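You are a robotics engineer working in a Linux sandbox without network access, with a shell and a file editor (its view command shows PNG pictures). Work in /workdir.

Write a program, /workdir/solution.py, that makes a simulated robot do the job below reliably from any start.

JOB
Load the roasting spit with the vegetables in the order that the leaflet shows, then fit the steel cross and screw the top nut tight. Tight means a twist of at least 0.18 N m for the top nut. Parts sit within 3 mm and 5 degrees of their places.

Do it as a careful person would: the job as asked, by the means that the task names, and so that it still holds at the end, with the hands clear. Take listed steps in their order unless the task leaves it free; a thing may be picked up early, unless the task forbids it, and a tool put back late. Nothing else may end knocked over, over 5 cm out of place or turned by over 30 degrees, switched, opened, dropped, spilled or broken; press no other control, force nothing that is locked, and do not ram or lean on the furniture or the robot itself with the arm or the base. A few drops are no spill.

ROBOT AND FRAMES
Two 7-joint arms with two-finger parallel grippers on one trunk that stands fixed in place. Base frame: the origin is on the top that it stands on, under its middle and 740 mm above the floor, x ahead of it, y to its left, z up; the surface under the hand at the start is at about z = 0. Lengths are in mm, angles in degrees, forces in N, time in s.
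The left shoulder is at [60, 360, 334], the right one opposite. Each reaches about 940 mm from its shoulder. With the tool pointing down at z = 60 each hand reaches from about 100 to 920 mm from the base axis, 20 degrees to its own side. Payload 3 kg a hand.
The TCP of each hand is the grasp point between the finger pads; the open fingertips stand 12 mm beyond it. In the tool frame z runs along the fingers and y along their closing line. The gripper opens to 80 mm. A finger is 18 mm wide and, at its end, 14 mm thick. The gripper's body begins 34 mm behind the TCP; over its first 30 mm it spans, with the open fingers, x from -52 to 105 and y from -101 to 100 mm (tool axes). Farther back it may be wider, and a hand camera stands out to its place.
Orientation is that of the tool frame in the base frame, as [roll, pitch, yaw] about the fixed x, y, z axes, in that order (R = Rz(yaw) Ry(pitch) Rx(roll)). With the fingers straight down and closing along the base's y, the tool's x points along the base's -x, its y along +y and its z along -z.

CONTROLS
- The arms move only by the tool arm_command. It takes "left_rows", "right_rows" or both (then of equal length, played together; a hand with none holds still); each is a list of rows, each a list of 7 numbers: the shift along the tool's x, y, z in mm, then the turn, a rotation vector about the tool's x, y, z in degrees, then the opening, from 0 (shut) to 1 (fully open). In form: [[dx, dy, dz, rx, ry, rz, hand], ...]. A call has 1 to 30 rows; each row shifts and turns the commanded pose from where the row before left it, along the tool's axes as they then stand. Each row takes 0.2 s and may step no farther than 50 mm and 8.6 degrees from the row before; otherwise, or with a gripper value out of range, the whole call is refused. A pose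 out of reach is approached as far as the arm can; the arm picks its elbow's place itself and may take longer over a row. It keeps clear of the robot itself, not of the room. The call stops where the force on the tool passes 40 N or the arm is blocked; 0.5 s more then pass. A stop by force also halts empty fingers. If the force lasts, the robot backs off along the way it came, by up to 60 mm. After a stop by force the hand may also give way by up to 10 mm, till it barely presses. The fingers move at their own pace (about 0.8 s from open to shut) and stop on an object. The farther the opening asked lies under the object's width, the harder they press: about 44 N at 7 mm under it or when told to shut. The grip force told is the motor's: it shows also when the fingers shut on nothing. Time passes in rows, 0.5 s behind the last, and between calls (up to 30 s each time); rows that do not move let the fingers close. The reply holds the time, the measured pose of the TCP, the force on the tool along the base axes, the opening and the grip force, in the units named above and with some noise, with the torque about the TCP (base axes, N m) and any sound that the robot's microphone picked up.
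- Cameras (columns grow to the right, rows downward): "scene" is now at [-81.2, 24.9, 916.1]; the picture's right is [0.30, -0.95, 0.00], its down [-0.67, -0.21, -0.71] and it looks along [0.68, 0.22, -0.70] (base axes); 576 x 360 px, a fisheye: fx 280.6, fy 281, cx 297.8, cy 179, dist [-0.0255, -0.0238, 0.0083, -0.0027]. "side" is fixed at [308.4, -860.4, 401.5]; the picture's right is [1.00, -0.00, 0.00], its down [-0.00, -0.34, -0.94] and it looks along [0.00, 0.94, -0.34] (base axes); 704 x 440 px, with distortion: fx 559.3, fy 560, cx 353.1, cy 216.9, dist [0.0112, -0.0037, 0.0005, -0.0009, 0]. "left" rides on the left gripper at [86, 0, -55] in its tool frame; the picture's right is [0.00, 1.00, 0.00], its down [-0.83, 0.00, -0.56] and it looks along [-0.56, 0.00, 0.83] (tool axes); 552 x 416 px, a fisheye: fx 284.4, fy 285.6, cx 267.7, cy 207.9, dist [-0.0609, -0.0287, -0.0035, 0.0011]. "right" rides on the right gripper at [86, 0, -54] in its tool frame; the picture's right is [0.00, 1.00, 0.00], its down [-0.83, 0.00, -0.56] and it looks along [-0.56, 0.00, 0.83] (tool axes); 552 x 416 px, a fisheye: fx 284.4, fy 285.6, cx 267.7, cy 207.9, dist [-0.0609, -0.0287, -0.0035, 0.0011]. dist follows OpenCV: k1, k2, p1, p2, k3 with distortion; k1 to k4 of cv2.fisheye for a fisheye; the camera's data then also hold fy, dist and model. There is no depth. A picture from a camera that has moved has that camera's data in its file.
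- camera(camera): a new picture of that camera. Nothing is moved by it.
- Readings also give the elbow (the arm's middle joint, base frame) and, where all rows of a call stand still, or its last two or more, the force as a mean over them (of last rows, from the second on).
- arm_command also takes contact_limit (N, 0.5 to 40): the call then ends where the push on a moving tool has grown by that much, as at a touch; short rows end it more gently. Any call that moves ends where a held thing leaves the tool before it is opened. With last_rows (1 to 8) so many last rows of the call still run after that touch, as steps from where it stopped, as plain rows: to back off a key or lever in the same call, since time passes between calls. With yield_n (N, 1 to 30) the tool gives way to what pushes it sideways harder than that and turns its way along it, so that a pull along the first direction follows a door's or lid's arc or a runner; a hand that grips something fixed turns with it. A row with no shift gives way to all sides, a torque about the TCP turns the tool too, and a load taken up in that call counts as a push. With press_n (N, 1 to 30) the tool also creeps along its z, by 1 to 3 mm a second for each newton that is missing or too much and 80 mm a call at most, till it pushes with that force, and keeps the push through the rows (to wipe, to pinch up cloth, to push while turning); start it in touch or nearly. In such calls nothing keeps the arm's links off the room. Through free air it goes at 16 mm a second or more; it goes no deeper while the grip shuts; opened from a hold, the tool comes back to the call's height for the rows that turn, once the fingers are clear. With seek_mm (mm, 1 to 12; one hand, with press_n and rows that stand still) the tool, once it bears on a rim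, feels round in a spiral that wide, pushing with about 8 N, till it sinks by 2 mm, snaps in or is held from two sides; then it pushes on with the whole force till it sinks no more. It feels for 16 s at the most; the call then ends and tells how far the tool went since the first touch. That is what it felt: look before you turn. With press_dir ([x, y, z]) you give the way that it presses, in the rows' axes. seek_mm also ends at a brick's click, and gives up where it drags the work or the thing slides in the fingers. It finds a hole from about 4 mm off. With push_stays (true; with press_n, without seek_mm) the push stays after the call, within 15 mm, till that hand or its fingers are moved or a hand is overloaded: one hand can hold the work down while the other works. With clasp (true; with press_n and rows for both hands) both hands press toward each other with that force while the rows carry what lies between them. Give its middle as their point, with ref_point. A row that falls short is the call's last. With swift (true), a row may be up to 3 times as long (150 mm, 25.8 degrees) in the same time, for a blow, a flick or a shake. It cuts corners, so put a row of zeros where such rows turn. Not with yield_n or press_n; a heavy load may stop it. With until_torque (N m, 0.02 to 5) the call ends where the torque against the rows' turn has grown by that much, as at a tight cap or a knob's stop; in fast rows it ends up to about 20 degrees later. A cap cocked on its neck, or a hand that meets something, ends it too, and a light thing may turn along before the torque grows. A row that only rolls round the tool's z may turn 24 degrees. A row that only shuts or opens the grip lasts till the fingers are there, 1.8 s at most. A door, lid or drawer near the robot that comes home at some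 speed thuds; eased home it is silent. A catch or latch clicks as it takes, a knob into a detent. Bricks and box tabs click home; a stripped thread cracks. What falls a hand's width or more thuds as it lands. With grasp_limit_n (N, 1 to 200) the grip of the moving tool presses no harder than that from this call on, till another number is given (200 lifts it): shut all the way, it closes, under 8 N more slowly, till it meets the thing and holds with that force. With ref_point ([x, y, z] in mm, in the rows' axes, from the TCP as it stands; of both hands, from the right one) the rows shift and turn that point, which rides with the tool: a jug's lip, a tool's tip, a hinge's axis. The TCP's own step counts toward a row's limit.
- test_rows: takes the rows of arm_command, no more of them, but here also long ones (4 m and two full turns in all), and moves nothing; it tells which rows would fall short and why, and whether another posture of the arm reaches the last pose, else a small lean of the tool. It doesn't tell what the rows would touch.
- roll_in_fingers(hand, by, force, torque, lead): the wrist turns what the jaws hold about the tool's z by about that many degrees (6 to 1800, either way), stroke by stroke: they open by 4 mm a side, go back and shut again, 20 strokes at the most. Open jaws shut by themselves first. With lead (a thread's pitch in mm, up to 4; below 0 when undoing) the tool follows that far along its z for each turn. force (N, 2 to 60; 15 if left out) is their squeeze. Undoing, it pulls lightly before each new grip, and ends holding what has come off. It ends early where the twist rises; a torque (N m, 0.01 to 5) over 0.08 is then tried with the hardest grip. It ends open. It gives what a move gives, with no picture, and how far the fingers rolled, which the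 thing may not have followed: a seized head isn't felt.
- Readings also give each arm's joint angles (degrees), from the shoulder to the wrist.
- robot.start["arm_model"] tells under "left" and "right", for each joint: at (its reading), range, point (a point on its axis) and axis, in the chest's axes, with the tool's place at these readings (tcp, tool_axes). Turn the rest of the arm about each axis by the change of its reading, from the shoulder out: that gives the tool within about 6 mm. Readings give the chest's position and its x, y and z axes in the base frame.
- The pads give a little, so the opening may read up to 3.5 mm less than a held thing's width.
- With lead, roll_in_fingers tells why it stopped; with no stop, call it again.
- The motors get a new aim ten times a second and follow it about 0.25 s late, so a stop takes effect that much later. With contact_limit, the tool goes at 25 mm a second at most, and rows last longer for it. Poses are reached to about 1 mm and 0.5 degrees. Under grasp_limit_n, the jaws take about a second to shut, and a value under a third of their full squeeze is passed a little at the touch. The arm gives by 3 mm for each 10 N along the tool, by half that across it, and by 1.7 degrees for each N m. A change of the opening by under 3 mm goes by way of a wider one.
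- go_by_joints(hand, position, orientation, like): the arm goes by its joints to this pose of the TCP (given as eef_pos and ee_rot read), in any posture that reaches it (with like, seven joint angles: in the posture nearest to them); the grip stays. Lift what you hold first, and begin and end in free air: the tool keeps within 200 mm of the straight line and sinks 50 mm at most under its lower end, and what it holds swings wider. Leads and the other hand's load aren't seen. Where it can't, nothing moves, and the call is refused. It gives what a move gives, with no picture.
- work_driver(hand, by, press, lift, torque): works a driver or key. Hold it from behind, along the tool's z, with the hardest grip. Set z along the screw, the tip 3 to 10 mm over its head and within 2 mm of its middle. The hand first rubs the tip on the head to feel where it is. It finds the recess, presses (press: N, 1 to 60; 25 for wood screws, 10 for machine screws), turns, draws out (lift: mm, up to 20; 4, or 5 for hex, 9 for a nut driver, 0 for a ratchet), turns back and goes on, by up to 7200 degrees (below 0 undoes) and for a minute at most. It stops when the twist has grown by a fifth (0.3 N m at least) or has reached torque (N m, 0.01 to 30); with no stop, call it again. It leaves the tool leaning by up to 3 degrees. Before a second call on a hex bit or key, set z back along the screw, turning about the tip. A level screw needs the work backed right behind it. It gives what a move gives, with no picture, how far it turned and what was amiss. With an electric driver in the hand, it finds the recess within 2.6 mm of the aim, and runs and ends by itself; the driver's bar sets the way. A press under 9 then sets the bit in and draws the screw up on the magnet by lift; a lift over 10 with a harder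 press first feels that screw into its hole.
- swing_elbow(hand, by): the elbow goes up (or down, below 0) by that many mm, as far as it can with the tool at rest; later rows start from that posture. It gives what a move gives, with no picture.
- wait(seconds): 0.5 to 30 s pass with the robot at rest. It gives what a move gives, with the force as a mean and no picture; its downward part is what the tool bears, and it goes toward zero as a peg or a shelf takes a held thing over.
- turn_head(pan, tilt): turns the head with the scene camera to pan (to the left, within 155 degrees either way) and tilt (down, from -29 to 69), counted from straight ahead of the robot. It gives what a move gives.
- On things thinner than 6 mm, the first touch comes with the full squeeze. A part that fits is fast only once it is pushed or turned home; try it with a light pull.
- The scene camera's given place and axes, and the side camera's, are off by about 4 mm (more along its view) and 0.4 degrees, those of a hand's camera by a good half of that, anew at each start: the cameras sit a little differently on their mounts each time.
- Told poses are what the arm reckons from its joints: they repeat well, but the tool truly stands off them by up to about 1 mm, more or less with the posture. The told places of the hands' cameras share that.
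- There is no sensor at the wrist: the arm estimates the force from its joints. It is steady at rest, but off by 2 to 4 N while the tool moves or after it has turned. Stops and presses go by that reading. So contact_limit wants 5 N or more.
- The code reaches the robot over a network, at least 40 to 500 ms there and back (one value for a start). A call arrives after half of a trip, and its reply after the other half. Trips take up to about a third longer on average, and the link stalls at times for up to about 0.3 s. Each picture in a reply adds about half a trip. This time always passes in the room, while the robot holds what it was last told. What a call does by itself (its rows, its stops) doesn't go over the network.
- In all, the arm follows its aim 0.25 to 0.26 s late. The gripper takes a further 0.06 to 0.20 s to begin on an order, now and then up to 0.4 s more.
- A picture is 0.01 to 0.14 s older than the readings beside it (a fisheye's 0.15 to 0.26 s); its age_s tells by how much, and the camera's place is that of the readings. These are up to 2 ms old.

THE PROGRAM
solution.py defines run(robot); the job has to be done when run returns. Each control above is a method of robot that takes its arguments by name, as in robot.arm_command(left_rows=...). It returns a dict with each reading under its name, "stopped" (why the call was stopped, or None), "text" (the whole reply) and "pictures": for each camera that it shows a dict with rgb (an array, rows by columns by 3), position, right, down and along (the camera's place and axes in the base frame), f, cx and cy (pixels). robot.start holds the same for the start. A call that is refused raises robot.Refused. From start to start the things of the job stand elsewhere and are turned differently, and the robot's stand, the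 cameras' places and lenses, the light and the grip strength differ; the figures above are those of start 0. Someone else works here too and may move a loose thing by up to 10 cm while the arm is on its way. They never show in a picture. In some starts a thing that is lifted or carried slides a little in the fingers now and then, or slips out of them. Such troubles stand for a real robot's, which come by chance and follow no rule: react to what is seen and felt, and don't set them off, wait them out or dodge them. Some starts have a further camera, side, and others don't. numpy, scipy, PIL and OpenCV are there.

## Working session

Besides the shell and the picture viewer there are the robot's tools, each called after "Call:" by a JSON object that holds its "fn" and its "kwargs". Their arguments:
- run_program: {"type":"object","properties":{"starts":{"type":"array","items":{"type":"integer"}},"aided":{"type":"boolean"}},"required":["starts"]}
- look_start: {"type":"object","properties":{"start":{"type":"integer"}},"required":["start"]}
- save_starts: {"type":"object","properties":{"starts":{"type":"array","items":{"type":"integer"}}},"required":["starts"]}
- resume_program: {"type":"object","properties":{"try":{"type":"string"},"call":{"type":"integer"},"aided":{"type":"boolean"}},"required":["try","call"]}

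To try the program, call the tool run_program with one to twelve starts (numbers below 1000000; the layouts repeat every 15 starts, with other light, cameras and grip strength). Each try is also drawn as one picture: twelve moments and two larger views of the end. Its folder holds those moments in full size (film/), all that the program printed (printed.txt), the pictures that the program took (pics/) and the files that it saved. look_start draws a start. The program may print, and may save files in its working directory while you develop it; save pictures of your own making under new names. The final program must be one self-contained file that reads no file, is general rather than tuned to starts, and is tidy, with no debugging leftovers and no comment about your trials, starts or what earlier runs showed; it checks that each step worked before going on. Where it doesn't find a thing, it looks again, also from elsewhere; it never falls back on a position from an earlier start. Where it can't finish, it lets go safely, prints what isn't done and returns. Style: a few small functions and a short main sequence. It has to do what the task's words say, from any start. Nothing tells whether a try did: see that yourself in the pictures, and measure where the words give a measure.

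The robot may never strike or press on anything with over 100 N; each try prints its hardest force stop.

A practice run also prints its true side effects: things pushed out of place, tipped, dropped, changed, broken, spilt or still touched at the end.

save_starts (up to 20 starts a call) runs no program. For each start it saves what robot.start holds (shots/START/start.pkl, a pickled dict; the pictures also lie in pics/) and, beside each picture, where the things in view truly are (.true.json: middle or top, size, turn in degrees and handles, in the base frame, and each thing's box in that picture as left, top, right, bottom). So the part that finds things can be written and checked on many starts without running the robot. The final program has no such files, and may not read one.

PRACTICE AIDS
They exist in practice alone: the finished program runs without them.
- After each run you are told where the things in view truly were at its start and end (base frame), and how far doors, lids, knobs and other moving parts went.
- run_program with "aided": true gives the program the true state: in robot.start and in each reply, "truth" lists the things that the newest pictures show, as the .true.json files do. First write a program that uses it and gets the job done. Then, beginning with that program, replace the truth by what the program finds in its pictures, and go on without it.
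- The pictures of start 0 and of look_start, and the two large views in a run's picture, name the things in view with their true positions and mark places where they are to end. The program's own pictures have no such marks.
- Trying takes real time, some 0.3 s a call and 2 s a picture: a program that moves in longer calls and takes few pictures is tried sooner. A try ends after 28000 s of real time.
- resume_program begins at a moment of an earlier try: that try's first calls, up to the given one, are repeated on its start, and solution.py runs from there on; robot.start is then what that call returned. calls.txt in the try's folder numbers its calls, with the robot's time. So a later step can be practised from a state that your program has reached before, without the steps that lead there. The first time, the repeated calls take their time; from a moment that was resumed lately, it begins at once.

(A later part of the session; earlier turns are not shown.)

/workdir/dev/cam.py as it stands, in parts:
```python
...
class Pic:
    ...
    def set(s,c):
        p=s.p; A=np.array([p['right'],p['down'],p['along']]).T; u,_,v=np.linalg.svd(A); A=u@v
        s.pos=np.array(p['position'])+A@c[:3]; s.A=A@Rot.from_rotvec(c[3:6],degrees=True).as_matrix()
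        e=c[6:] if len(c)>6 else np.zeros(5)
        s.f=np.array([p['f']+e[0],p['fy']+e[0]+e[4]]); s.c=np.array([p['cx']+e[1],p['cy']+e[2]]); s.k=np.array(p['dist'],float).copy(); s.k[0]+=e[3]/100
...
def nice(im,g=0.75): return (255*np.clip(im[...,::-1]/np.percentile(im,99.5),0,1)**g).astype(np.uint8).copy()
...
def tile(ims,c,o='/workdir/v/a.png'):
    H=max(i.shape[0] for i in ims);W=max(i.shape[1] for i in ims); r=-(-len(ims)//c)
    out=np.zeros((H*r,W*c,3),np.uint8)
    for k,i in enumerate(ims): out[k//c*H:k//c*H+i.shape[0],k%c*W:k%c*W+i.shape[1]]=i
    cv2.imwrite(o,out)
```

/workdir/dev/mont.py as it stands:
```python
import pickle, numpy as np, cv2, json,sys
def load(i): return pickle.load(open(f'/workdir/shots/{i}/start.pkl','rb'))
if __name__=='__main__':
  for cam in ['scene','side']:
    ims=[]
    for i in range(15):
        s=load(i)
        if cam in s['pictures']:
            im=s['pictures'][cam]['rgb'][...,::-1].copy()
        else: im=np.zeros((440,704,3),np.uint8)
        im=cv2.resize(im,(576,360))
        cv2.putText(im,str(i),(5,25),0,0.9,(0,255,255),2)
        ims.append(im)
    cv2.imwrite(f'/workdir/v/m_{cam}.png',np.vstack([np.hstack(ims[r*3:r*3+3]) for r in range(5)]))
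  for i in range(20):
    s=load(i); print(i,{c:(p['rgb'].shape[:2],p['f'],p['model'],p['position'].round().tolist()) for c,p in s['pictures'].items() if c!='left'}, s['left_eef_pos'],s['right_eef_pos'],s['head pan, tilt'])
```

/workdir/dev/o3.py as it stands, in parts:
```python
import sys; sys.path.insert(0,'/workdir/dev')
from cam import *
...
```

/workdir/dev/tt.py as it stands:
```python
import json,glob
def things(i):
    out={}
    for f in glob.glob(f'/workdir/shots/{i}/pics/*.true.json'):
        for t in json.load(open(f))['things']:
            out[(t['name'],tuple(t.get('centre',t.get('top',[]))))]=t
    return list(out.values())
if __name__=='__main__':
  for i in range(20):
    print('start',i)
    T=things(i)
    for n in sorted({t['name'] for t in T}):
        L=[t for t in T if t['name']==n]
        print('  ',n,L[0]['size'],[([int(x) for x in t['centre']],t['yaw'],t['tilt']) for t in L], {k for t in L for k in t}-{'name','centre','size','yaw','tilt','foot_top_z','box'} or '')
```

```bash
mkdir -p /workdir/src && cd /workdir && cat > src/a_vision.py <<'E'
"""Load the roasting spit as its leaflet shows, fit the steel cross and tighten the top nut.

A pose is [x, y, z, yaw, tilt, roll] in mm and degrees: of a thing's middle, or of a hand's TCP.
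A hand with all angles at 0 points down, its camera looking along +x; a tilt below 0 brings the camera on top.
"""
import itertools
from dataclasses import dataclass

import cv2
import numpy as np
from scipy.optimize import least_squares
from scipy.spatial.transform import Rotation

X, Y, Z, YAW, TILT, ROLL = range(6)


# ---------------------------------------------------------------- geometry and shapes

def pose(*values):
    return np.r_[values + (0.0,) * 6][:6]


def axes(p):
    return Rotation.from_euler('ZYX', p[..., 3:6] * [1, -1, 1], degrees=True).as_matrix()


def placed(points, p):
    """Points of a thing at one pose, or at each of several."""
    return np.asarray(points, float) @ np.swapaxes(axes(p), -1, -2) + p[..., None, :3]


def polar(radius, angle):
    return radius * np.array([np.cos(np.radians(angle)), np.sin(np.radians(angle))])


def round_body(*profile, at=(0, 0)):
    """Points of a body of revolution whose profile is given as (radius, z) pairs."""
    return np.array([[*(at + polar(r, a)), z] for r, z in profile for a in range(0, 360, 6)])


def block(length, width, *heights):
    return np.array(list(itertools.product((-length / 2, length / 2), (-width / 2, width / 2), heights)))


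@dataclass(eq=False)
class Shape:
    name: str
    radius: float
    height: float
    colour: tuple       # lowest and highest hue, saturation and brightness
    pieces: list        # convex clouds of points whose outlines show as edges
    period: float = 0   # the turn after which it looks the same again; 0 if round


def vegetable(name, radius, flat, height, colour):
    profile = [(np.sqrt(radius ** 2 - (radius ** 2 - flat ** 2) * t * t), t * height / 2) for t in np.linspace(-1, 1, 13)]
    return Shape(name, radius, height, colour, [round_body(*profile), round_body(profile[-1]), round_body((5.5, height / 2))])


BLACK = (-90, 0, 0), (270, 1, 0.4)
STEEL = (-90, 0, 0.1), (270, 0.25, 9)
SOCKETS = [polar(58, a) for a in (45, 135, 225, 315)]
POTATO = vegetable('potato', 19.5, 11, 38, ((36, 0.3, 0.1), (65, 1, 9)))
CARROT = vegetable('carrot', 16.5, 16, 28, ((5, 0.6, 0.1), (35, 1, 9)))
ONION = vegetable('onion', 20, 11.5, 34, ((-60, 0.18, 0.05), (3, 1, 9)))
PAN = Shape('pan', 99, 0, BLACK, [round_body((98.7, 27))] + [round_body((11.1, 38.2), at=s) for s in SOCKETS], 90)
RACK = Shape('rack', 30, 34, ((20, 0.45, 0.1), (40, 1, 9)), [block(220, 60, -17, 17)], 180)
SLEEVE = Shape('sleeve', 9, 135, BLACK, [round_body((9, -67.5), (9, 67.5))])
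SKEWER = Shape('skewer', 3, 150, STEEL, [round_body((2, -75), (3, -73), (3, 71), (1, 75))])
CROSS = Shape('cross', 14, 19, STEEL, [round_body((14, 9.5)), round_body((4.4, 9.5))]
              + [round_body((r, -2.5), at=s) for s in SOCKETS for r in (11, 3.6)]
              + [placed(block(96, 12, -3.5), pose(0, 0, 0, a)) for a in (45, 135)], 90)
NUT = Shape('nut', 17, 20, BLACK, [round_body((16.5, -4), (16.5, 10))])


# ---------------------------------------------------------------- seeing

class Picture:
    """A white-balanced fisheye picture with the strength and direction of its edges."""

    def __init__(self, data):
        self.position = np.array(data['position'], float)
        self.axes = Rotation.from_matrix(np.transpose([data['right'], data['down'], data['along']])).as_matrix()
        self.focal, self.centre = np.array([data['f'], data['fy']]), np.array([data['cx'], data['cy']])
        self.lens = [*data['dist'][::-1], 1]
        rgb = cv2.GaussianBlur(np.float32(data['rgb']), (0, 0), 0.8)
        grey = rgb.min(axis=2)
        rgb /= np.median(rgb[grey >= np.percentile(grey, 85)], axis=0)
        self.hsv = cv2.cvtColor(rgb, cv2.COLOR_RGB2HSV)
        self.hsv[..., 0] = (self.hsv[..., 0] + 90) % 360 - 90
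        down, right = np.gradient(rgb, axis=(0, 1))
        self.edges = ((right + 1j * down) ** 2).sum(axis=2)
        self.noise = 10 * np.median(abs(self.edges))
        self.grain = np.pad((self.edges / (abs(self.edges) + self.noise))[1:-1, 1:-1], 1)

    def project(self, points):
        """Pixels of points, as complex numbers: column + 1j * row."""
        x, y, z = np.moveaxis(np.float32((points - self.position) @ self.axes), -1, 0)
        off_axis = np.hypot(x, y) + 1e-6
        angle = np.minimum(np.arctan2(off_axis, z), 1.3)
        scale = angle * np.polyval(self.lens, angle ** 2) / off_axis
        return x * scale * self.focal[0] + self.centre[0] + 1j * (y * scale * self.focal[1] + self.centre[1])

    def outline(self, shape, p):
        """Points along the outlines of a shape and a step further along each, in the shape's own axes."""
        points, further = [], []
        for piece in shape.pieces:
            pixels = self.project(placed(piece, p))
            hull = cv2.convexHull(np.float32(np.c_[pixels.real, pixels.imag]), returnPoints=False).ravel()
            hull = np.r_[hull, hull[0]]
            run = np.r_[0, np.cumsum(abs(np.diff(pixels[hull])))]
            stations = np.linspace(0, run[-1], int(4 * run[-1] ** 0.5) + 1, endpoint=False)
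            for out, step in (points, 0), (further, 0.3):
                out.append(np.transpose([np.interp(stations + step, run, c) for c in piece[hull].T]))
        return np.concatenate(points), np.concatenate(further)

    def trace(self, outline, p):
        """Pixels and normals of an outline."""
        pixels, further = (self.project(placed(points, p)) for points in outline)
        return pixels, 1j * (further - pixels) / (abs(further - pixels) + 1e-9)

    def match(self, shape, poses):
        """How well the edges follow the shape's outline at each pose: 1 fully, 0 by chance."""
        outline = self.outline(shape, poses[len(poses) // 2])
        outline = [points[::len(points) // 100 + 1] for points in outline]
        traces = (self.trace(outline, poses[i:i + 2000]) for i in range(0, len(poses), 2000))
        return np.concatenate([(lookup(self.grain, pixels) * normals.conj() ** 2).real.mean(axis=1) for pixels, normals in traces])

    def nearest_edges(self, pixels, normals, span):
        """The strongest edge within span pixels along each normal, and its weight."""
        steps = np.arange(-span, span + 0.05, 0.1)
        probes = pixels[:, None] + normals[:, None] * steps
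        edges = cv2.remap(np.dstack([self.edges.real, self.edges.imag]), np.float32(probes.real), np.float32(probes.imag), cv2.INTER_CUBIC)
        strength = np.maximum((edges @ [1, 1j] * normals[:, None].conj() ** 2).real, 0)
        best, peak = steps[strength.argmax(axis=1)], strength.max(axis=1)
        return pixels + normals * best, peak / (peak + self.noise) * (abs(best) < span - 0.05)

    def coloured(self, shape, points):
        """The share of the shape's colour round each point."""
        return lookup(cv2.blur(cv2.inRange(self.hsv, *shape.colour) / 255, (7, 7)), self.project(points))


def lookup(image, pixels):
    rows, columns = image.shape
    return image[np.clip(np.rint(pixels.imag), 0, rows - 1).astype(int), np.clip(np.rint(pixels.real), 0, columns - 1).astype(int)]


def around(p, *ranges):
    """A grid of poses round p; each range is (coordinate, reach, step)."""
    offsets = [np.zeros(1)] * 6
    for coordinate, reach, step in ranges:
        offsets[coordinate] = step * np.arange(-(reach // step), reach // step + 1)
    return p + np.stack(np.meshgrid(*offsets, indexing='ij'), axis=-1).reshape(-1, 6)


def refine(pictures, shape, p, free, spans=(4, 2.5, 1.5)):
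    """Fit the free coordinates of a pose to the edges; gives the pose and the share of the outline that fits."""
    select = np.eye(6)[list(free)]
    for span in spans:
        seen = []
        for picture in pictures:
            outline = picture.outline(shape, p)
            pixels, normals = picture.trace(outline, p)
            seen.append((picture, outline[0], normals, *picture.nearest_edges(pixels, normals, span)))
        weights = np.concatenate([s[-1] for s in seen])

        def misfit(change):
            return np.concatenate([((picture.project(placed(points, p + change @ select)) - edges) * normals.conj()).real
                                   for picture, points, normals, edges, _ in seen])

        change = robust_fit(misfit, weights, len(select))
        quality = np.mean(weights * (abs(misfit(change)) < 1))
        p = p + change @ select
    return p, quality


def robust_fit(misfit, weights, size):
    """The small change that brings most of the misfits to zero."""
    start, change = misfit(np.zeros(size)), np.zeros(size)
    slopes = np.transpose([(misfit(step) - start) / 0.1 for step in 0.1 * np.eye(size)])
    for scale in np.geomspace(3, 0.4, 12):
        trust = weights / (1 + ((start + slopes @ change) / scale) ** 2)
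        change = -np.linalg.solve(slopes.T * trust @ slopes + 0.1 * np.eye(size), slopes.T * trust @ start)
    return change


def find(picture, shape, poses, least=0.4, most=1):
    """The best matches among the poses, refined, as (pose, quality) pairs."""
    poses = poses[picture.coloured(shape, poses[:, :3]) > 0.3]
    scores, found = picture.match(shape, poses) if len(poses) else np.zeros(1), []
    for _ in range(most + 4):
        if scores.max() < 0.15:
            break
        best = poses[scores.argmax()]
        found.append(refine([picture], shape, best, (X, Y, YAW) if shape.period else (X, Y)) + (scores.max(),))
        scores[np.linalg.norm((poses - best)[:, :2], axis=1) < 1.5 * shape.radius] = 0
    return sorted((f for f in found if f[1] > least), key=lambda f: -f[1])[:most]
E
cat > dev/vis.py <<'E'
import sys,pickle,glob,time; sys.path.insert(0,'/workdir/dev')
exec(open('/workdir/src/a_vision.py').read())
from cam import nice,tile
from mont import load
from tt import things
np.set_printoptions(precision=2, suppress=True, linewidth=170)
def canvas(d,s=2): return cv2.resize(nice(d['rgb']),None,fx=s,fy=s,interpolation=cv2.INTER_CUBIC)
def draw(im,pic,shape,p,s=2,col=(0,255,0),txt=None):
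    px,_=pic.trace(pic.outline(shape,p),p)
    for q in px: cv2.circle(im,(int((q.real+.5)*s),int((q.imag+.5)*s)),1 if s>2 else 0,col,-1)
    if txt: q=px.mean(); cv2.putText(im,txt,(int(q.real*s)+5,int(q.imag*s)),0,.4,(0,255,255),1)
E
cat > dev/t1.py <<'E'
from vis import *
ims=[]
for i in range(20):
    d=load(i)['pictures']['scene']; pic=Picture(d); im=canvas(d,2.2); out=[]
    for sh,z,st,n in[(PAN,0,5,1),(RACK,17,6,1),(CROSS,9.5,3,1),(NUT,10,3,1),(POTATO,27,3,4),(CARROT,22,3,4),(ONION,25,3,4)]:
        t=time.time()
        G=around(pose(300,150,z),(X,210,st),(Y,630,st),(YAW,sh.period/2,5)) if sh is not CROSS else around(pose(260,-100,z),(X,150,st),(Y,250,st),(YAW,44,5.5))
        f=find(pic,sh,G,0,n+1); out.append('%s %.1fs '%(sh.name,time.time()-t)+' '.join('%.2f/%.2f'%x[1:] for x in f))
        for p,q,_ in f[:n]: draw(im,pic,sh,p,2.2,(0,255,0) if q>.4 else (0,0,255))
        if sh is PAN: c=pic.project(f[0][0][:3])*2.2
    print(i,*out,sep=' | '); ims.append(cv2.getRectSubPix(im,(640,300),(float(c.real),float(c.imag))))
tile(ims,3)
E
cd dev && python3 t1.py
```

```text
0 | pan 1.7s 0.97/0.94 0.39/0.39 | rack 0.4s 0.98/0.85 0.61/0.52 | cross 4.4s 0.50/0.43 0.29/0.22 | nut 0.2s 0.79/0.69 0.77/0.70 | potato 0.1s 0.65/0.72 0.48/0.80 0.46/0.53 0.36/0.33 0.32/0.21 | carrot 0.1s 0.89/0.72 0.83/0.70 0.74/0.61 0.66/0.55 0.41/0.27 | onion 0.0s 0.62/0.69 0.53/0.62 0.46/0.72 0.43/0.63
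1 | pan 1.8s 0.95/0.90 0.45/0.46 | rack 0.4s 0.61/0.47 0.57/0.58 | cross 3.9s 0.44/0.31 0.25/0.17 | nut 0.2s 0.99/0.78 0.71/0.81 | potato 0.0s 0.54/0.76 0.46/0.79 0.28/0.17 0.26/0.19 | carrot 0.1s 0.95/0.72 0.87/0.65 0.78/0.64 0.72/0.53 0.45/0.26 | onion 0.1s 0.65/0.71 0.59/0.62 0.51/0.51 0.47/0.72
2 | pan 1.4s 0.92/0.83 0.39/0.34 | rack 0.5s 0.93/0.75 0.57/0.42 | cross 3.9s 0.46/0.35 0.35/0.22 | nut 0.1s 0.99/0.92 0.71/0.64 | potato 0.1s 0.65/0.73 0.63/0.74 0.45/0.73 0.29/0.40 0.25/0.27 | carrot 0.1s 0.77/0.75 0.74/0.71 0.72/0.67 0.62/0.63 0.43/0.37 | onion 0.0s 0.61/0.68 0.54/0.48 0.53/0.58 0.35/0.50
3 | pan 1.5s 0.98/0.89 0.32/0.39 | rack 0.4s 0.96/0.82 0.62/0.50 | cross 3.8s 0.45/0.28 0.33/0.21 | nut 0.2s 0.87/0.70 0.66/0.82 | potato 0.0s 0.67/0.61 0.55/0.80 0.50/0.80 0.43/0.32 0.22/0.23 | carrot 0.1s 0.82/0.79 0.79/0.66 0.77/0.72 0.67/0.59 0.46/0.23 | onion 0.0s 0.65/0.72 0.59/0.61 0.53/0.42 0.42/0.51
4 | pan 1.6s 0.98/0.86 0.36/0.35 | rack 0.4s 0.93/0.86 0.49/0.56 | cross 4.3s 0.50/0.37 0.41/0.31 | nut 0.2s 0.73/0.70 0.66/0.75 | potato 0.1s 0.68/0.78 0.61/0.78 0.60/0.77 0.31/0.22 | carrot 0.1s 0.95/0.77 0.93/0.81 0.73/0.72 0.67/0.69 0.51/0.44 | onion 0.1s 0.59/0.56 0.54/0.57 0.53/0.63 0.53/0.51
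5 | pan 1.9s 0.97/0.87 0.38/0.39 | rack 0.4s 0.96/0.84 0.60/0.46 | cross 3.4s 0.53/0.42 0.27/0.20 | nut 0.2s 0.85/0.71 0.85/0.60 | potato 0.0s 0.72/0.80 0.63/0.60 0.58/0.81 0.55/0.77 | carrot 0.1s 0.87/0.69 0.82/0.68 0.80/0.65 0.70/0.57 0.44/0.26 | onion 0.0s 0.58/0.51 0.58/0.60 0.53/0.60 0.49/0.47 0.47/0.49
6 | pan 1.8s 0.93/0.78 0.38/0.38 | rack 0.4s 0.55/0.49 0.51/0.59 | cross 4.0s 0.51/0.25 0.23/0.16 | nut 0.2s 0.99/0.69 0.80/0.70 | potato 0.1s 0.65/0.69 0.65/0.66 0.46/0.75 0.34/0.19 0.28/0.24 | carrot 0.1s 0.80/0.71 0.79/0.61 0.77/0.67 0.61/0.51 0.42/0.21 | onion 0.0s 0.63/0.66 0.62/0.66 0.51/0.62 0.40/0.46
7 | pan 1.3s 0.95/0.86 0.36/0.38 | rack 0.5s 0.93/0.77 0.61/0.45 | cross 5.1s 0.49/0.38 0.24/0.17 | nut 0.1s 1.00/0.67 0.93/0.63 | potato 0.0s 0.37/0.36 | carrot 0.1s 0.68/0.64 0.54/0.51 0.51/0.26 0.46/0.29 0.45/0.38 | onion 0.0s 0.62/0.58 0.60/0.46 0.40/0.20
8 | pan 0.9s 0.93/0.79 0.37/0.44 | rack 0.4s 0.44/0.45 0.43/0.52 | cross 3.9s 0.46/0.42 0.20/0.15 | nut 0.1s 0.99/0.67 0.57/0.75 | potato 0.0s 0.41/0.48 | carrot 0.1s 0.69/0.62 0.63/0.59 0.59/0.61 0.54/0.40 0.42/0.36 | onion 0.0s 0.58/0.67 0.56/0.58 0.55/0.57 0.46/0.41
9 | pan 1.0s 0.98/0.95 0.31/0.22 | rack 0.3s 0.93/0.80 0.59/0.43 | cross 3.7s 0.47/0.37 0.29/0.19 | nut 0.1s 0.69/0.65 0.68/0.65 | potato 0.0s  | carrot 0.1s 0.81/0.80 0.50/0.41 0.44/0.25 0.41/0.22 0.38/0.26 | onion 0.0s 0.62/0.55 0.61/0.65 0.59/0.44 0.39/0.46
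10 | pan 1.7s 0.89/0.77 0.34/0.36 | rack 0.4s 0.91/0.71 0.58/0.45 | cross 3.8s 0.43/0.34 0.25/0.17 | nut 0.2s 0.99/0.83 0.64/0.71 | potato 0.0s 0.72/0.75 0.72/0.72 0.57/0.61 | carrot 0.1s 0.84/0.67 0.70/0.67 0.68/0.59 0.57/0.50 0.39/0.32 | onion 0.1s 0.54/0.45 0.49/0.46 0.47/0.50 0.41/0.45 0.33/0.31
11 | pan 1.6s 0.95/0.79 0.38/0.32 | rack 0.6s 0.94/0.83 0.62/0.49 | cross 4.4s 0.34/0.19 0.28/0.22 | nut 0.2s 0.99/0.79 0.71/0.72 | potato 0.1s 0.54/0.72 0.52/0.80 0.45/0.76 0.33/0.18 0.23/0.17 | carrot 0.1s 0.78/0.64 0.73/0.61 0.71/0.59 0.68/0.51 0.45/0.21 | onion 0.1s 0.61/0.52 0.56/0.52 0.55/0.61 0.46/0.55 0.33/0.34
12 | pan 1.5s 0.97/0.92 0.35/0.38 | rack 0.4s 0.92/0.74 0.62/0.40 | cross 5.1s 0.47/0.32 0.28/0.18 | nut 0.1s 0.77/0.65 0.76/0.59 | potato 0.0s 0.72/0.78 0.45/0.55 0.29/0.24 | carrot 0.1s 0.74/0.68 0.72/0.61 0.58/0.43 0.48/0.38 0.43/0.39 | onion 0.0s 0.63/0.51 0.57/0.64 0.55/0.43 0.40/0.48
13 | pan 2.1s 0.93/0.88 0.36/0.33 | rack 0.4s 0.71/0.39 0.49/0.49 | cross 4.1s 0.36/0.25 0.33/0.24 | nut 0.2s 0.77/0.60 0.70/0.58 | potato 0.1s 0.55/0.76 0.54/0.70 0.52/0.74 0.44/0.44 0.23/0.23 | carrot 0.1s 0.73/0.68 0.72/0.64 0.70/0.62 0.55/0.52 0.42/0.38 | onion 0.1s 0.60/0.52 0.56/0.57 0.52/0.51 0.40/0.45
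14 | pan 1.5s 0.94/0.83 0.36/0.37 | rack 0.4s 0.94/0.80 0.59/0.49 | cross 3.9s 0.35/0.19 0.33/0.19 | nut 0.1s 0.98/0.68 0.62/0.62 | potato 0.0s 0.58/0.70 0.48/0.67 0.47/0.73 | carrot 0.1s 0.82/0.63 0.82/0.68 0.69/0.57 0.54/0.45 0.45/0.25 | onion 0.0s 0.58/0.61 0.52/0.53 0.49/0.45 0.31/0.19 0.22/0.44
15 | pan 2.1s 0.93/0.82 0.36/0.39 | rack 0.4s 0.94/0.68 0.61/0.48 | cross 4.7s 0.52/0.35 0.38/0.28 | nut 0.2s 0.99/0.77 0.70/0.70 | potato 0.1s 0.64/0.79 0.62/0.68 0.58/0.77 0.35/0.31 0.25/0.20 | carrot 0.1s 0.86/0.63 0.80/0.59 0.76/0.57 0.59/0.51 0.46/0.25 | onion 0.1s 0.62/0.67 0.60/0.73 0.54/0.57 0.48/0.46
16 | pan 1.7s 0.96/0.88 0.45/0.45 | rack 0.5s 0.96/0.67 0.59/0.48 | cross 3.9s 0.50/0.43 0.44/0.28 | nut 0.2s 0.76/0.69 0.63/0.74 | potato 0.1s 0.58/0.80 0.52/0.80 0.33/0.20 0.31/0.24 0.27/0.26 | carrot 0.1s 0.94/0.70 0.92/0.74 0.86/0.70 0.74/0.58 0.45/0.22 | onion 0.1s 0.66/0.76 0.65/0.64 0.60/0.75 0.56/0.58
17 | pan 2.1s 0.94/0.80 0.44/0.39 | rack 0.4s 0.67/0.42 0.48/0.50 | cross 3.8s 0.55/0.39 0.26/0.21 | nut 0.2s 0.99/0.90 0.86/0.66 | potato 0.1s 0.66/0.65 0.63/0.76 0.58/0.78 0.45/0.51 0.25/0.21 | carrot 0.1s 0.81/0.65 0.78/0.61 0.73/0.55 0.64/0.47 0.41/0.35 | onion 0.1s 0.62/0.67 0.62/0.64 0.52/0.57 0.31/0.52
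18 | pan 1.8s 0.99/0.92 0.33/0.42 | rack 0.4s 0.96/0.87 0.61/0.49 | cross 4.1s 0.57/0.39 0.31/0.19 | nut 0.2s 0.91/0.73 0.80/0.74 | potato 0.0s 0.73/0.78 0.63/0.76 0.55/0.43 0.55/0.81 0.26/0.26 | carrot 0.1s 0.78/0.71 0.76/0.68 0.75/0.68 0.58/0.55 0.40/0.25 | onion 0.0s 0.64/0.63 0.57/0.58 0.54/0.63 0.36/0.52
19 | pan 1.5s 0.98/0.86 0.33/0.35 | rack 0.3s 0.94/0.68 0.55/0.37 | cross 3.7s 0.50/0.36 0.48/0.36 | nut 0.2s 0.99/0.86 0.80/0.79 | potato 0.1s 0.57/0.79 0.57/0.73 0.56/0.80 0.53/0.20 0.45/0.18 | carrot 0.1s 0.80/0.77 0.80/0.77 0.72/0.71 0.64/0.63 0.51/0.40 | onion 0.0s 0.60/0.67 0.57/0.48 0.56/0.55 0.51/0.59
```

View /workdir/v/a.png

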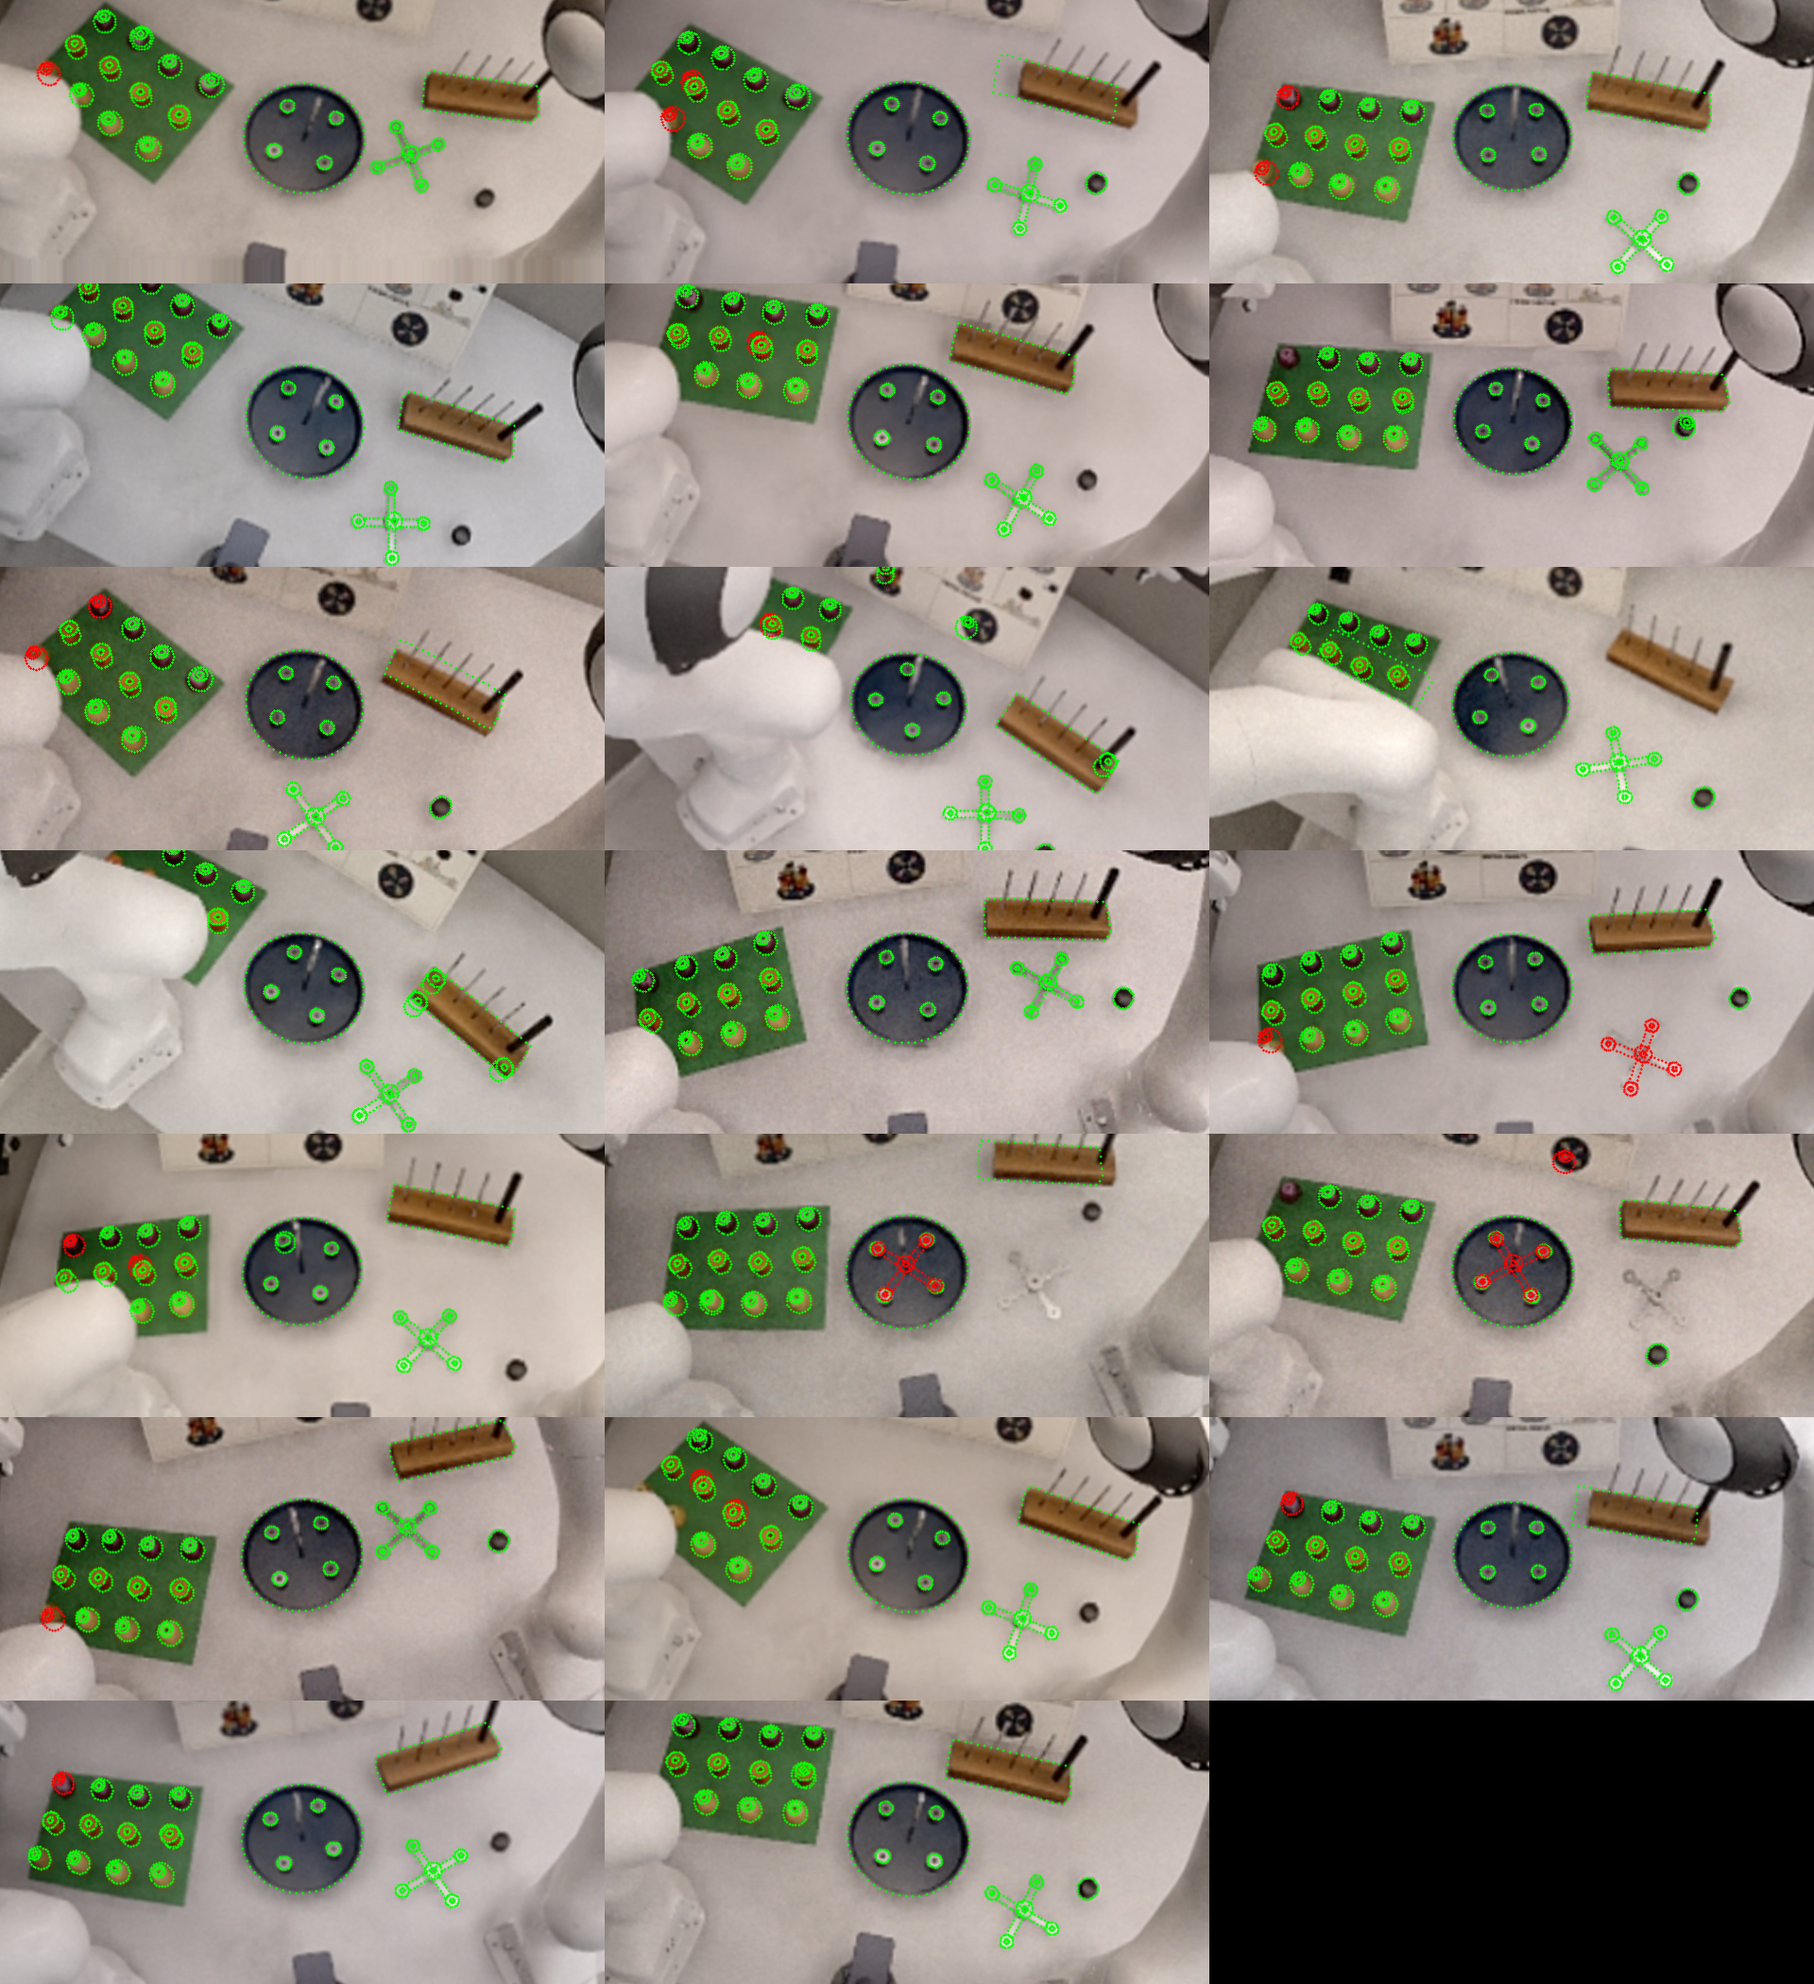

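```bash
cd /workdir && ls runs/007_start0/pics | head; cat runs/007_start0/pics/$(ls runs/007_start0/pics | grep -v true | grep json | head -1); df -h . | tail -1; python3 dev/kin.py | head -21; python3 -c "
import pickle;s=pickle.load(open('shots/3/start.pkl','rb'));print(s['arm_model']['right'],s['chest position'],s.keys())"
```

```text
183_left.json
183_left.png
185_scene.json
185_scene.png
206_right.json
206_right.png
208_right.json
208_right.png
210_right.json
210_right.png
{"position": [286.1, 277.8, 772.6], "right": [0.3418, 0.9398, 0.0016], "down": [0.5463, -0.2001, 0.8133], "along": [0.7647, -0.2771, -0.5819], "f": 284.4, "cx": 267.7, "cy": 207.9, "fy": 285.6, "dist": [-0.0609, -0.0287, -0.0035, 0.0011], "model": "fisheye", "age_s": 0.226}/dev/vda        252G  1.7G   80G   3% /
25 145   13/171/  4*   15/174/  4*   20/174/ 11*   11/174/ 23*   10/174/ 28*    9/174/ 32*   12/171/ 38    14/167/ 43 
25 170   14/167/  2*   14/174/  4*   11/174/ 19*    9/174/ 23*    8/174/ 28    10/170/ 34    13/167/ 40    16/163/ 46 
25 200   16/164/ -0    13/174/  4*    8/174/ 18*    8/172/ 25    10/169/ 31    12/165/ 37    15/162/ 43    18/158/ 49 
25 230   16/164/ -0    11/174/  5*    9/170/ 21    10/167/ 27    12/164/ 34    14/160/ 40    17/157/ 46    20/153/ 52 
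25 260   14/174/ -7*   10/171/  8    11/165/ 23    13/162/ 30    14/159/ 37    17/155/ 43    19/151/ 49    22/148/ 55 
25 290   14/172/ -5    12/166/ 11    13/160/ 26    15/157/ 33    17/153/ 40    19/150/ 46    22/146/ 52    24/142/ 58 
25 330   15/165/ -1    15/160/ 15    17/153/ 30    18/150/ 37    20/146/ 44    22/142/ 50    25/139/ 56    28/135/ 62 
100 145  -10/174/ 31*  -12/174/ 39*  -12/174/ 46*  -12/174/ 49*  -12/174/ 51*  -11/174/ 54*  -10/174/ 57    -6/171/ 60 
100 170  -10/174/ 28*  -12/174/ 37*  -13/174/ 44*  -13/174/ 47*  -12/174/ 50*  -11/173/ 53    -7/170/ 57    -3/166/ 61 
100 200  -10/174/ 25*  -12/174/ 34*  -13/174/ 41*  -13/174/ 45*  -10/171/ 49    -7/168/ 54    -3/165/ 58     1/161/ 63 
100 230   -9/174/ 22*  -12/174/ 31*  -12/173/ 39    -9/170/ 45    -6/166/ 50    -2/163/ 55     1/159/ 60     5/156/ 65 
100 260   -9/174/ 19*  -12/174/ 28*   -8/168/ 40    -5/164/ 45    -2/161/ 51     1/157/ 56     5/154/ 61     8/150/ 67 
100 290   -8/174/ 15*   -7/169/ 28    -3/162/ 41    -1/159/ 47     2/155/ 52     5/152/ 58     8/148/ 63    12/145/ 69 
100 330   -4/169/ 15    -2/162/ 30     2/155/ 43     4/152/ 49     7/148/ 55    10/144/ 61    13/141/ 66    16/137/ 72 
200 145  -99/174/109*  -51/174/ 75*  -47/174/ 77*  -44/174/ 78*  -42/174/ 80*  -40/174/ 81*  -34/172/ 83   -29/169/ 85 
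200 170  -51/174/ 67*  -48/174/ 70*  -44/174/ 73*  -42/174/ 74*  -39/173/ 76   -34/170/ 78   -29/168/ 81   -24/165/ 84 
200 200  -46/174/ 60*  -44/174/ 64*  -41/174/ 68*  -37/172/ 70   -32/168/ 73   -27/165/ 76   -22/163/ 80   -18/160/ 83 
200 230  -42/174/ 53*  -41/174/ 58*  -34/170/ 64   -30/167/ 68   -25/164/ 72   -21/160/ 75   -17/157/ 79   -12/154/ 83 
200 260  -39/174/ 47*  -35/172/ 54   -27/165/ 62   -23/162/ 67   -19/158/ 71   -15/155/ 75   -11/152/ 79    -7/149/ 83 
200 290  -35/174/ 41   -28/167/ 52   -21/160/ 61   -18/157/ 66   -14/153/ 71   -10/150/ 75    -6/147/ 80    -3/144/ 84 
200 330  -26/167/ 39   -20/160/ 50   -14/153/ 61   -11/149/ 66    -7/146/ 71    -4/143/ 76    -0/139/ 81     3/136/ 86 
{'at': [36.1, 16.94, 4.25, 100.42, -1.35, 62.7, 40.87], 'range': [[-164.0, 164.0], [-99.0, 99.0], [-164.0, 164.0], [6.0, 174.0], [-164.0, 164.0], [-33.0, 179.0], [-209.0, 119.0]], 'point': [[60.0, -360.0, 0.0], [60.0, -360.0, 0.0], [134.4, -305.8, 302.3], [194.4, -254.4, 278.4], [482.6, -8.3, 175.5], [482.6, -8.3, 175.5], [549.1, 49.3, 68.5]], 'axis': [[0.0, 0.0, 1.0], [-0.5892, 0.808, 0.0], [0.2354, 0.1716, 0.9566], [-0.6449, 0.764, 0.0216], [0.6726, 0.5807, -0.4588], [-0.6532, 0.7571, 0.0007], [-0.0006, 0.0004, -1.0]], 'slides': [False, False, False, False, False, False, False], 'tcp': [549.1, 49.3, -31.5], 'tool_axes': [[-1.0, 0.0015, 0.0006], [0.0015, 1.0, 0.0004], [-0.0006, 0.0004, -1.0]]} [0.0, -0.0, 334.0] dict_keys(['stopped', 'text', 'clock', 'left_eef_pos', 'left_ee_rot', 'left_force', 'left_moment', 'left_gripper_width', 'left_grasp_force', 'left_joint angles', 'left_elbow', 'right_eef_pos', 'right_ee_rot', 'right_force', 'right_moment', 'right_gripper_width', 'right_grasp_force', 'right_joint angles', 'right_elbow', 'chest position', 'chest axes', 'head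 pan, tilt', 'pictures', 'arm_model'])
```

```bash
cd /workdir && python3 - <<'E'
s=open('src/a_vision.py').read()
s=s.replace("from scipy.optimize import least_squares\n","")
s=s.replace("import itertools\n","import copy\nimport itertools\n")
a=s.index("        outline = self.outline(shape, poses[len(poses) // 2])"); b=s.index("    def nearest_edges")
s=s[:a]+'''        cells = np.rint((poses - np.median(poses, axis=0)) / [150, 150, 150, 30, 30, 30]) @ 40.0 ** np.arange(6)
        scores = np.zeros(len(poses))
        for cell in np.unique(cells):
            alike = poses[cells == cell]
            outline = [points[::len(points) // 120 + 1] for points in self.outline(shape, alike.mean(axis=0))]
            pixels, normals = self.trace(outline, alike)
            scores[cells == cell] = (lookup(self.grain, pixels) * normals.conj() ** 2).real.mean(axis=1)
        return scores

'''+s[b:]
s=s.replace('''    def project(self''','''    def moved(self, position, camera_axes):
        other = copy.copy(self)
        other.position, other.axes = position, camera_axes
        return other

    def corrected(self, error):
        """The same picture with its camera shifted and turned along its own axes."""
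        return self.moved(self.position + self.axes @ error[:3], self.axes @ axes(error))

    def project(self''',1)
s=s.replace(" + (scores.max(),))",")")
open('src/a_vision.py','w').write(s)
E
cat > src/b_hand.py <<'E'


# ---------------------------------------------------------------- moving

class Setback(Exception):
    """A step did not work."""


class Hand:
    """One arm. It keeps count of its commanded pose, since rows are steps from that pose."""

    DOWN = np.diag([-1.0, 1, -1])
    CAMERA = np.array([-85.7, 0, 55])

    def __init__(self, robot, side):
        self.robot, self.side, self.reply = robot, side, robot.start
        self.shoulder = np.add(robot.start['chest position'], robot.start['arm_model'][side]['point'][0])
        self.pose = pose()
        self.pose = self.measured()
        self.opening = self.reading('gripper_width')
        self.camera_error = pose()

    def reading(self, name):
        return self.reply[f'{self.side}_{name}']

    def measured(self):
        tool = Rotation.from_euler('xyz', self.reading('ee_rot'), degrees=True) * Rotation.from_matrix(self.DOWN)
        yaw, pitch, roll = tool.as_euler('ZYX', degrees=True)
        return self.unwound(pose(*self.reading('eef_pos'), yaw, -pitch, roll))

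    def bearing(self, p):
        return np.angle(complex(*(p[:2] - self.shoulder[:2])), deg=True)

    def unwound(self, p):
        """The same pose with its yaw nearest to the middle of the wrist's range."""
        middle = self.bearing(p) + 45
        return pose(*p[:3], middle + (p[YAW] - middle + 180) % 360 - 180, *p[4:])

    def reaches(self, p):
        """Whether the arm can come down on this pose with its elbow up."""
        up, outward = axes(p)[:, 2], np.r_[polar(1, self.bearing(p)), 0]
        across = outward - up * (up @ outward)
        wrist = p[:3] + 207 * up - 88 * across / np.linalg.norm(across) - self.shoulder
        return np.hypot(*wrist[:2]) > 222 and np.linalg.norm(wrist) < 690 and abs(p[YAW] - self.bearing(p) - 45) < 136

    def rows(self, way, step, turn):
        """Rows that lead through the poses of the way, on arcs round the shoulder."""
        poses = [self.pose]
        for goal in way:
            start = poses[-1]
            here, there = (complex(*(p[:2] - self.shoulder[:2])) for p in (start, goal))
            length = np.hypot(abs(np.log(there / here)) * max(abs(here), abs(there)), goal[Z] - start[Z])
            count = int(max(length / step, np.linalg.norm((goal - start)[3:]) / turn)) + 1
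            for share in np.arange(1, count + 1) / count:
                spot = complex(*self.shoulder[:2]) + here * (there / here) ** share
                poses.append(np.r_[spot.real, spot.imag, (start + (goal - start) * share)[2:]])
        tools = axes(np.array(poses)) @ self.DOWN
        return [[*(before.T @ shift[:3]).tolist(), *Rotation.from_matrix(before.T @ after).as_rotvec(degrees=True).tolist(),
                 min(self.opening / 80, 1.0)] for shift, before, after in zip(np.diff(poses, axis=0), tools, tools[1:])]

    def can_go(self, *way):
        reply = self.robot.test_rows(**{f'{self.side}_rows': self.rows(way, 150, 45)})
        return 'fall short' not in reply['text']

    def take_reply(self, reply):
        """Bring the counted pose toward the measured one; tells whether the call ran to its end."""
        self.reply = reply
        error = self.measured() - self.pose
        self.pose = self.pose + error * np.where(abs(error) > [2, 2, 2, 1, 1, 1], 1, 0.2)
        return not reply['stopped'] and 'out of reach' not in reply['text']

    def command(self, rows, **options):
        return self.take_reply(self.robot.arm_command(**{f'{self.side}_rows': rows}, **options))

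    def try_move(self, *way, step=45, **options):
        rows = self.rows(way + way[-1:], step, 8)
        return all(self.command(rows[i:i + 30], **options) for i in range(0, len(rows), 30))

    def move(self, *way, **options):
        if not self.try_move(*way, **options):
            raise Setback(f'the {self.side} arm stopped short: {self.reply["stopped"] or "out of reach"}')

    def route(self, goal, height=SAFE):
        """Up, across and down."""
        return [pose(*p[:2], max(p[Z], height), *p[3:]) for p in (self.pose, goal)] + [goal]

    def grip(self, opening):
        self.opening = opening
        self.try_move(self.pose)
        return self.reading('gripper_width')

    def look(self):
        picture = Picture(self.robot.camera(camera=self.side)['pictures'][self.side])
        return picture.moved(placed([self.CAMERA], self.measured())[0], picture.axes).corrected(self.camera_error)

    def view(self, spot, yaw, tilt, height=SAFE):
        """The pose from which the camera has a spot of the table in the clear part of its picture."""
        p = pose(0, 0, height, self.bearing(spot) + yaw, tilt)
        camera = placed([self.CAMERA], p)[0]
        p[:2] = spot[:2] - camera[:2] - polar(camera[Z] * np.tan(np.radians(tilt + 28)), p[YAW])
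        return p

    def park(self):
        inward = -20 * np.sign(self.shoulder[Y])
        self.move(*self.route(pose(*(self.shoulder[:2] + polar(340, inward)), 750, inward, 20)))
E
sed -i 's/^X, Y, Z, YAW, TILT, ROLL = range(6)/&\nSAFE = 225  # a TCP at this height clears everything on the table/' src/a_vision.py
cat > dev/log.py <<'E'


# ---- development log
import pickle as _pk, time as _tm
np.set_printoptions(precision=1, suppress=True, linewidth=200)
class _Robot:
    def __init__(s,r): s.r=r; s.start=r.start; s.Refused=r.Refused; s.n=0; s.log=[]; s.t=_tm.time(); s.truth={}
    def __getattr__(s,name):
        def call(**kw):
            r=getattr(s.r,name)(**kw); s.n+=1
            s.log.append((s.n,name,kw,{k:v for k,v in r.items() if k!='pictures'}))
            h=kw.get('hand') or ('left' if 'left_rows' in kw else 'right')
            ex=[l for l in r['text'].split('\n') if not any(w in l.split(':')[0] for w in('clock','eef_pos','ee_rot','_force','mean force','_moment','_width','joint angles','_elbow','chest','head pan','allow a turn'))]
            o={k:v for k,v in kw.items() if 'rows' not in k}
            if h+'_eef_pos' in r: print('   #%d %.0fs/%.0f %s %s'%(s.n,r['clock'],_tm.time()-s.t,name[:4],h[0]),o or '',r[h+'_eef_pos'],r[h+'_ee_rot'],'F',r[h+'_force'],'Mz',r[h+'_moment'][2],'w',r[h+'_gripper_width'],r[h+'_grasp_force'],'q',[round(q) for q in r[h+'_joint angles']],*ex)
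            else: print('   #%d %s'%(s.n,name),o or h,*(ex if name!='camera' else []))
            return r
        return call
_look=Hand.look
def _logged_look(self):
    p=_look(self); self.robot.log.append((self.robot.n,'look',self.side,dict(position=p.position,axes=p.axes,hand=self.measured(),error=self.camera_error,width=self.reading('gripper_width')))); return p
Hand.look=_logged_look
_run=run
def run(robot):
    r=_Robot(robot)
    try: _run(r)
    finally: _pk.dump(r.log,open('log.pkl','wb'))
E
cat > dev/e8.py <<'E'
def run(robot):
    L,R=Hand(robot,'left'),Hand(robot,'right')
    L.move(*L.route(pose(420,460,330,15,-25))); R.move(*R.route(pose(420,-300,330,10,-25)))
    robot.turn_head(pan=10,tilt=66); robot.wait(seconds=.5)
    pic=Picture(robot.camera(camera='scene')['pictures']['scene'])
    pan,q=find(pic,PAN,around(pose(300,100,0),(X,210,5),(Y,500,5),(YAW,45,5)))[0]; print(pan,q)
    L.move(pose(350,pan[1]+310,330,0,-25)); L.look(); L.park()
    R.move(pose(350,pan[1]-230,330,0,-25)); R.look()
    for yaw,tilt in(-80,-10),(0,-35),(80,5),(160,-10):
        R.move(R.view(pan,yaw,tilt)); R.look()
E
cat src/a_vision.py src/b_hand.py dev/e8.py dev/log.py > solution.py; python3 -c "import solution"
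```

```text
(no output)
```

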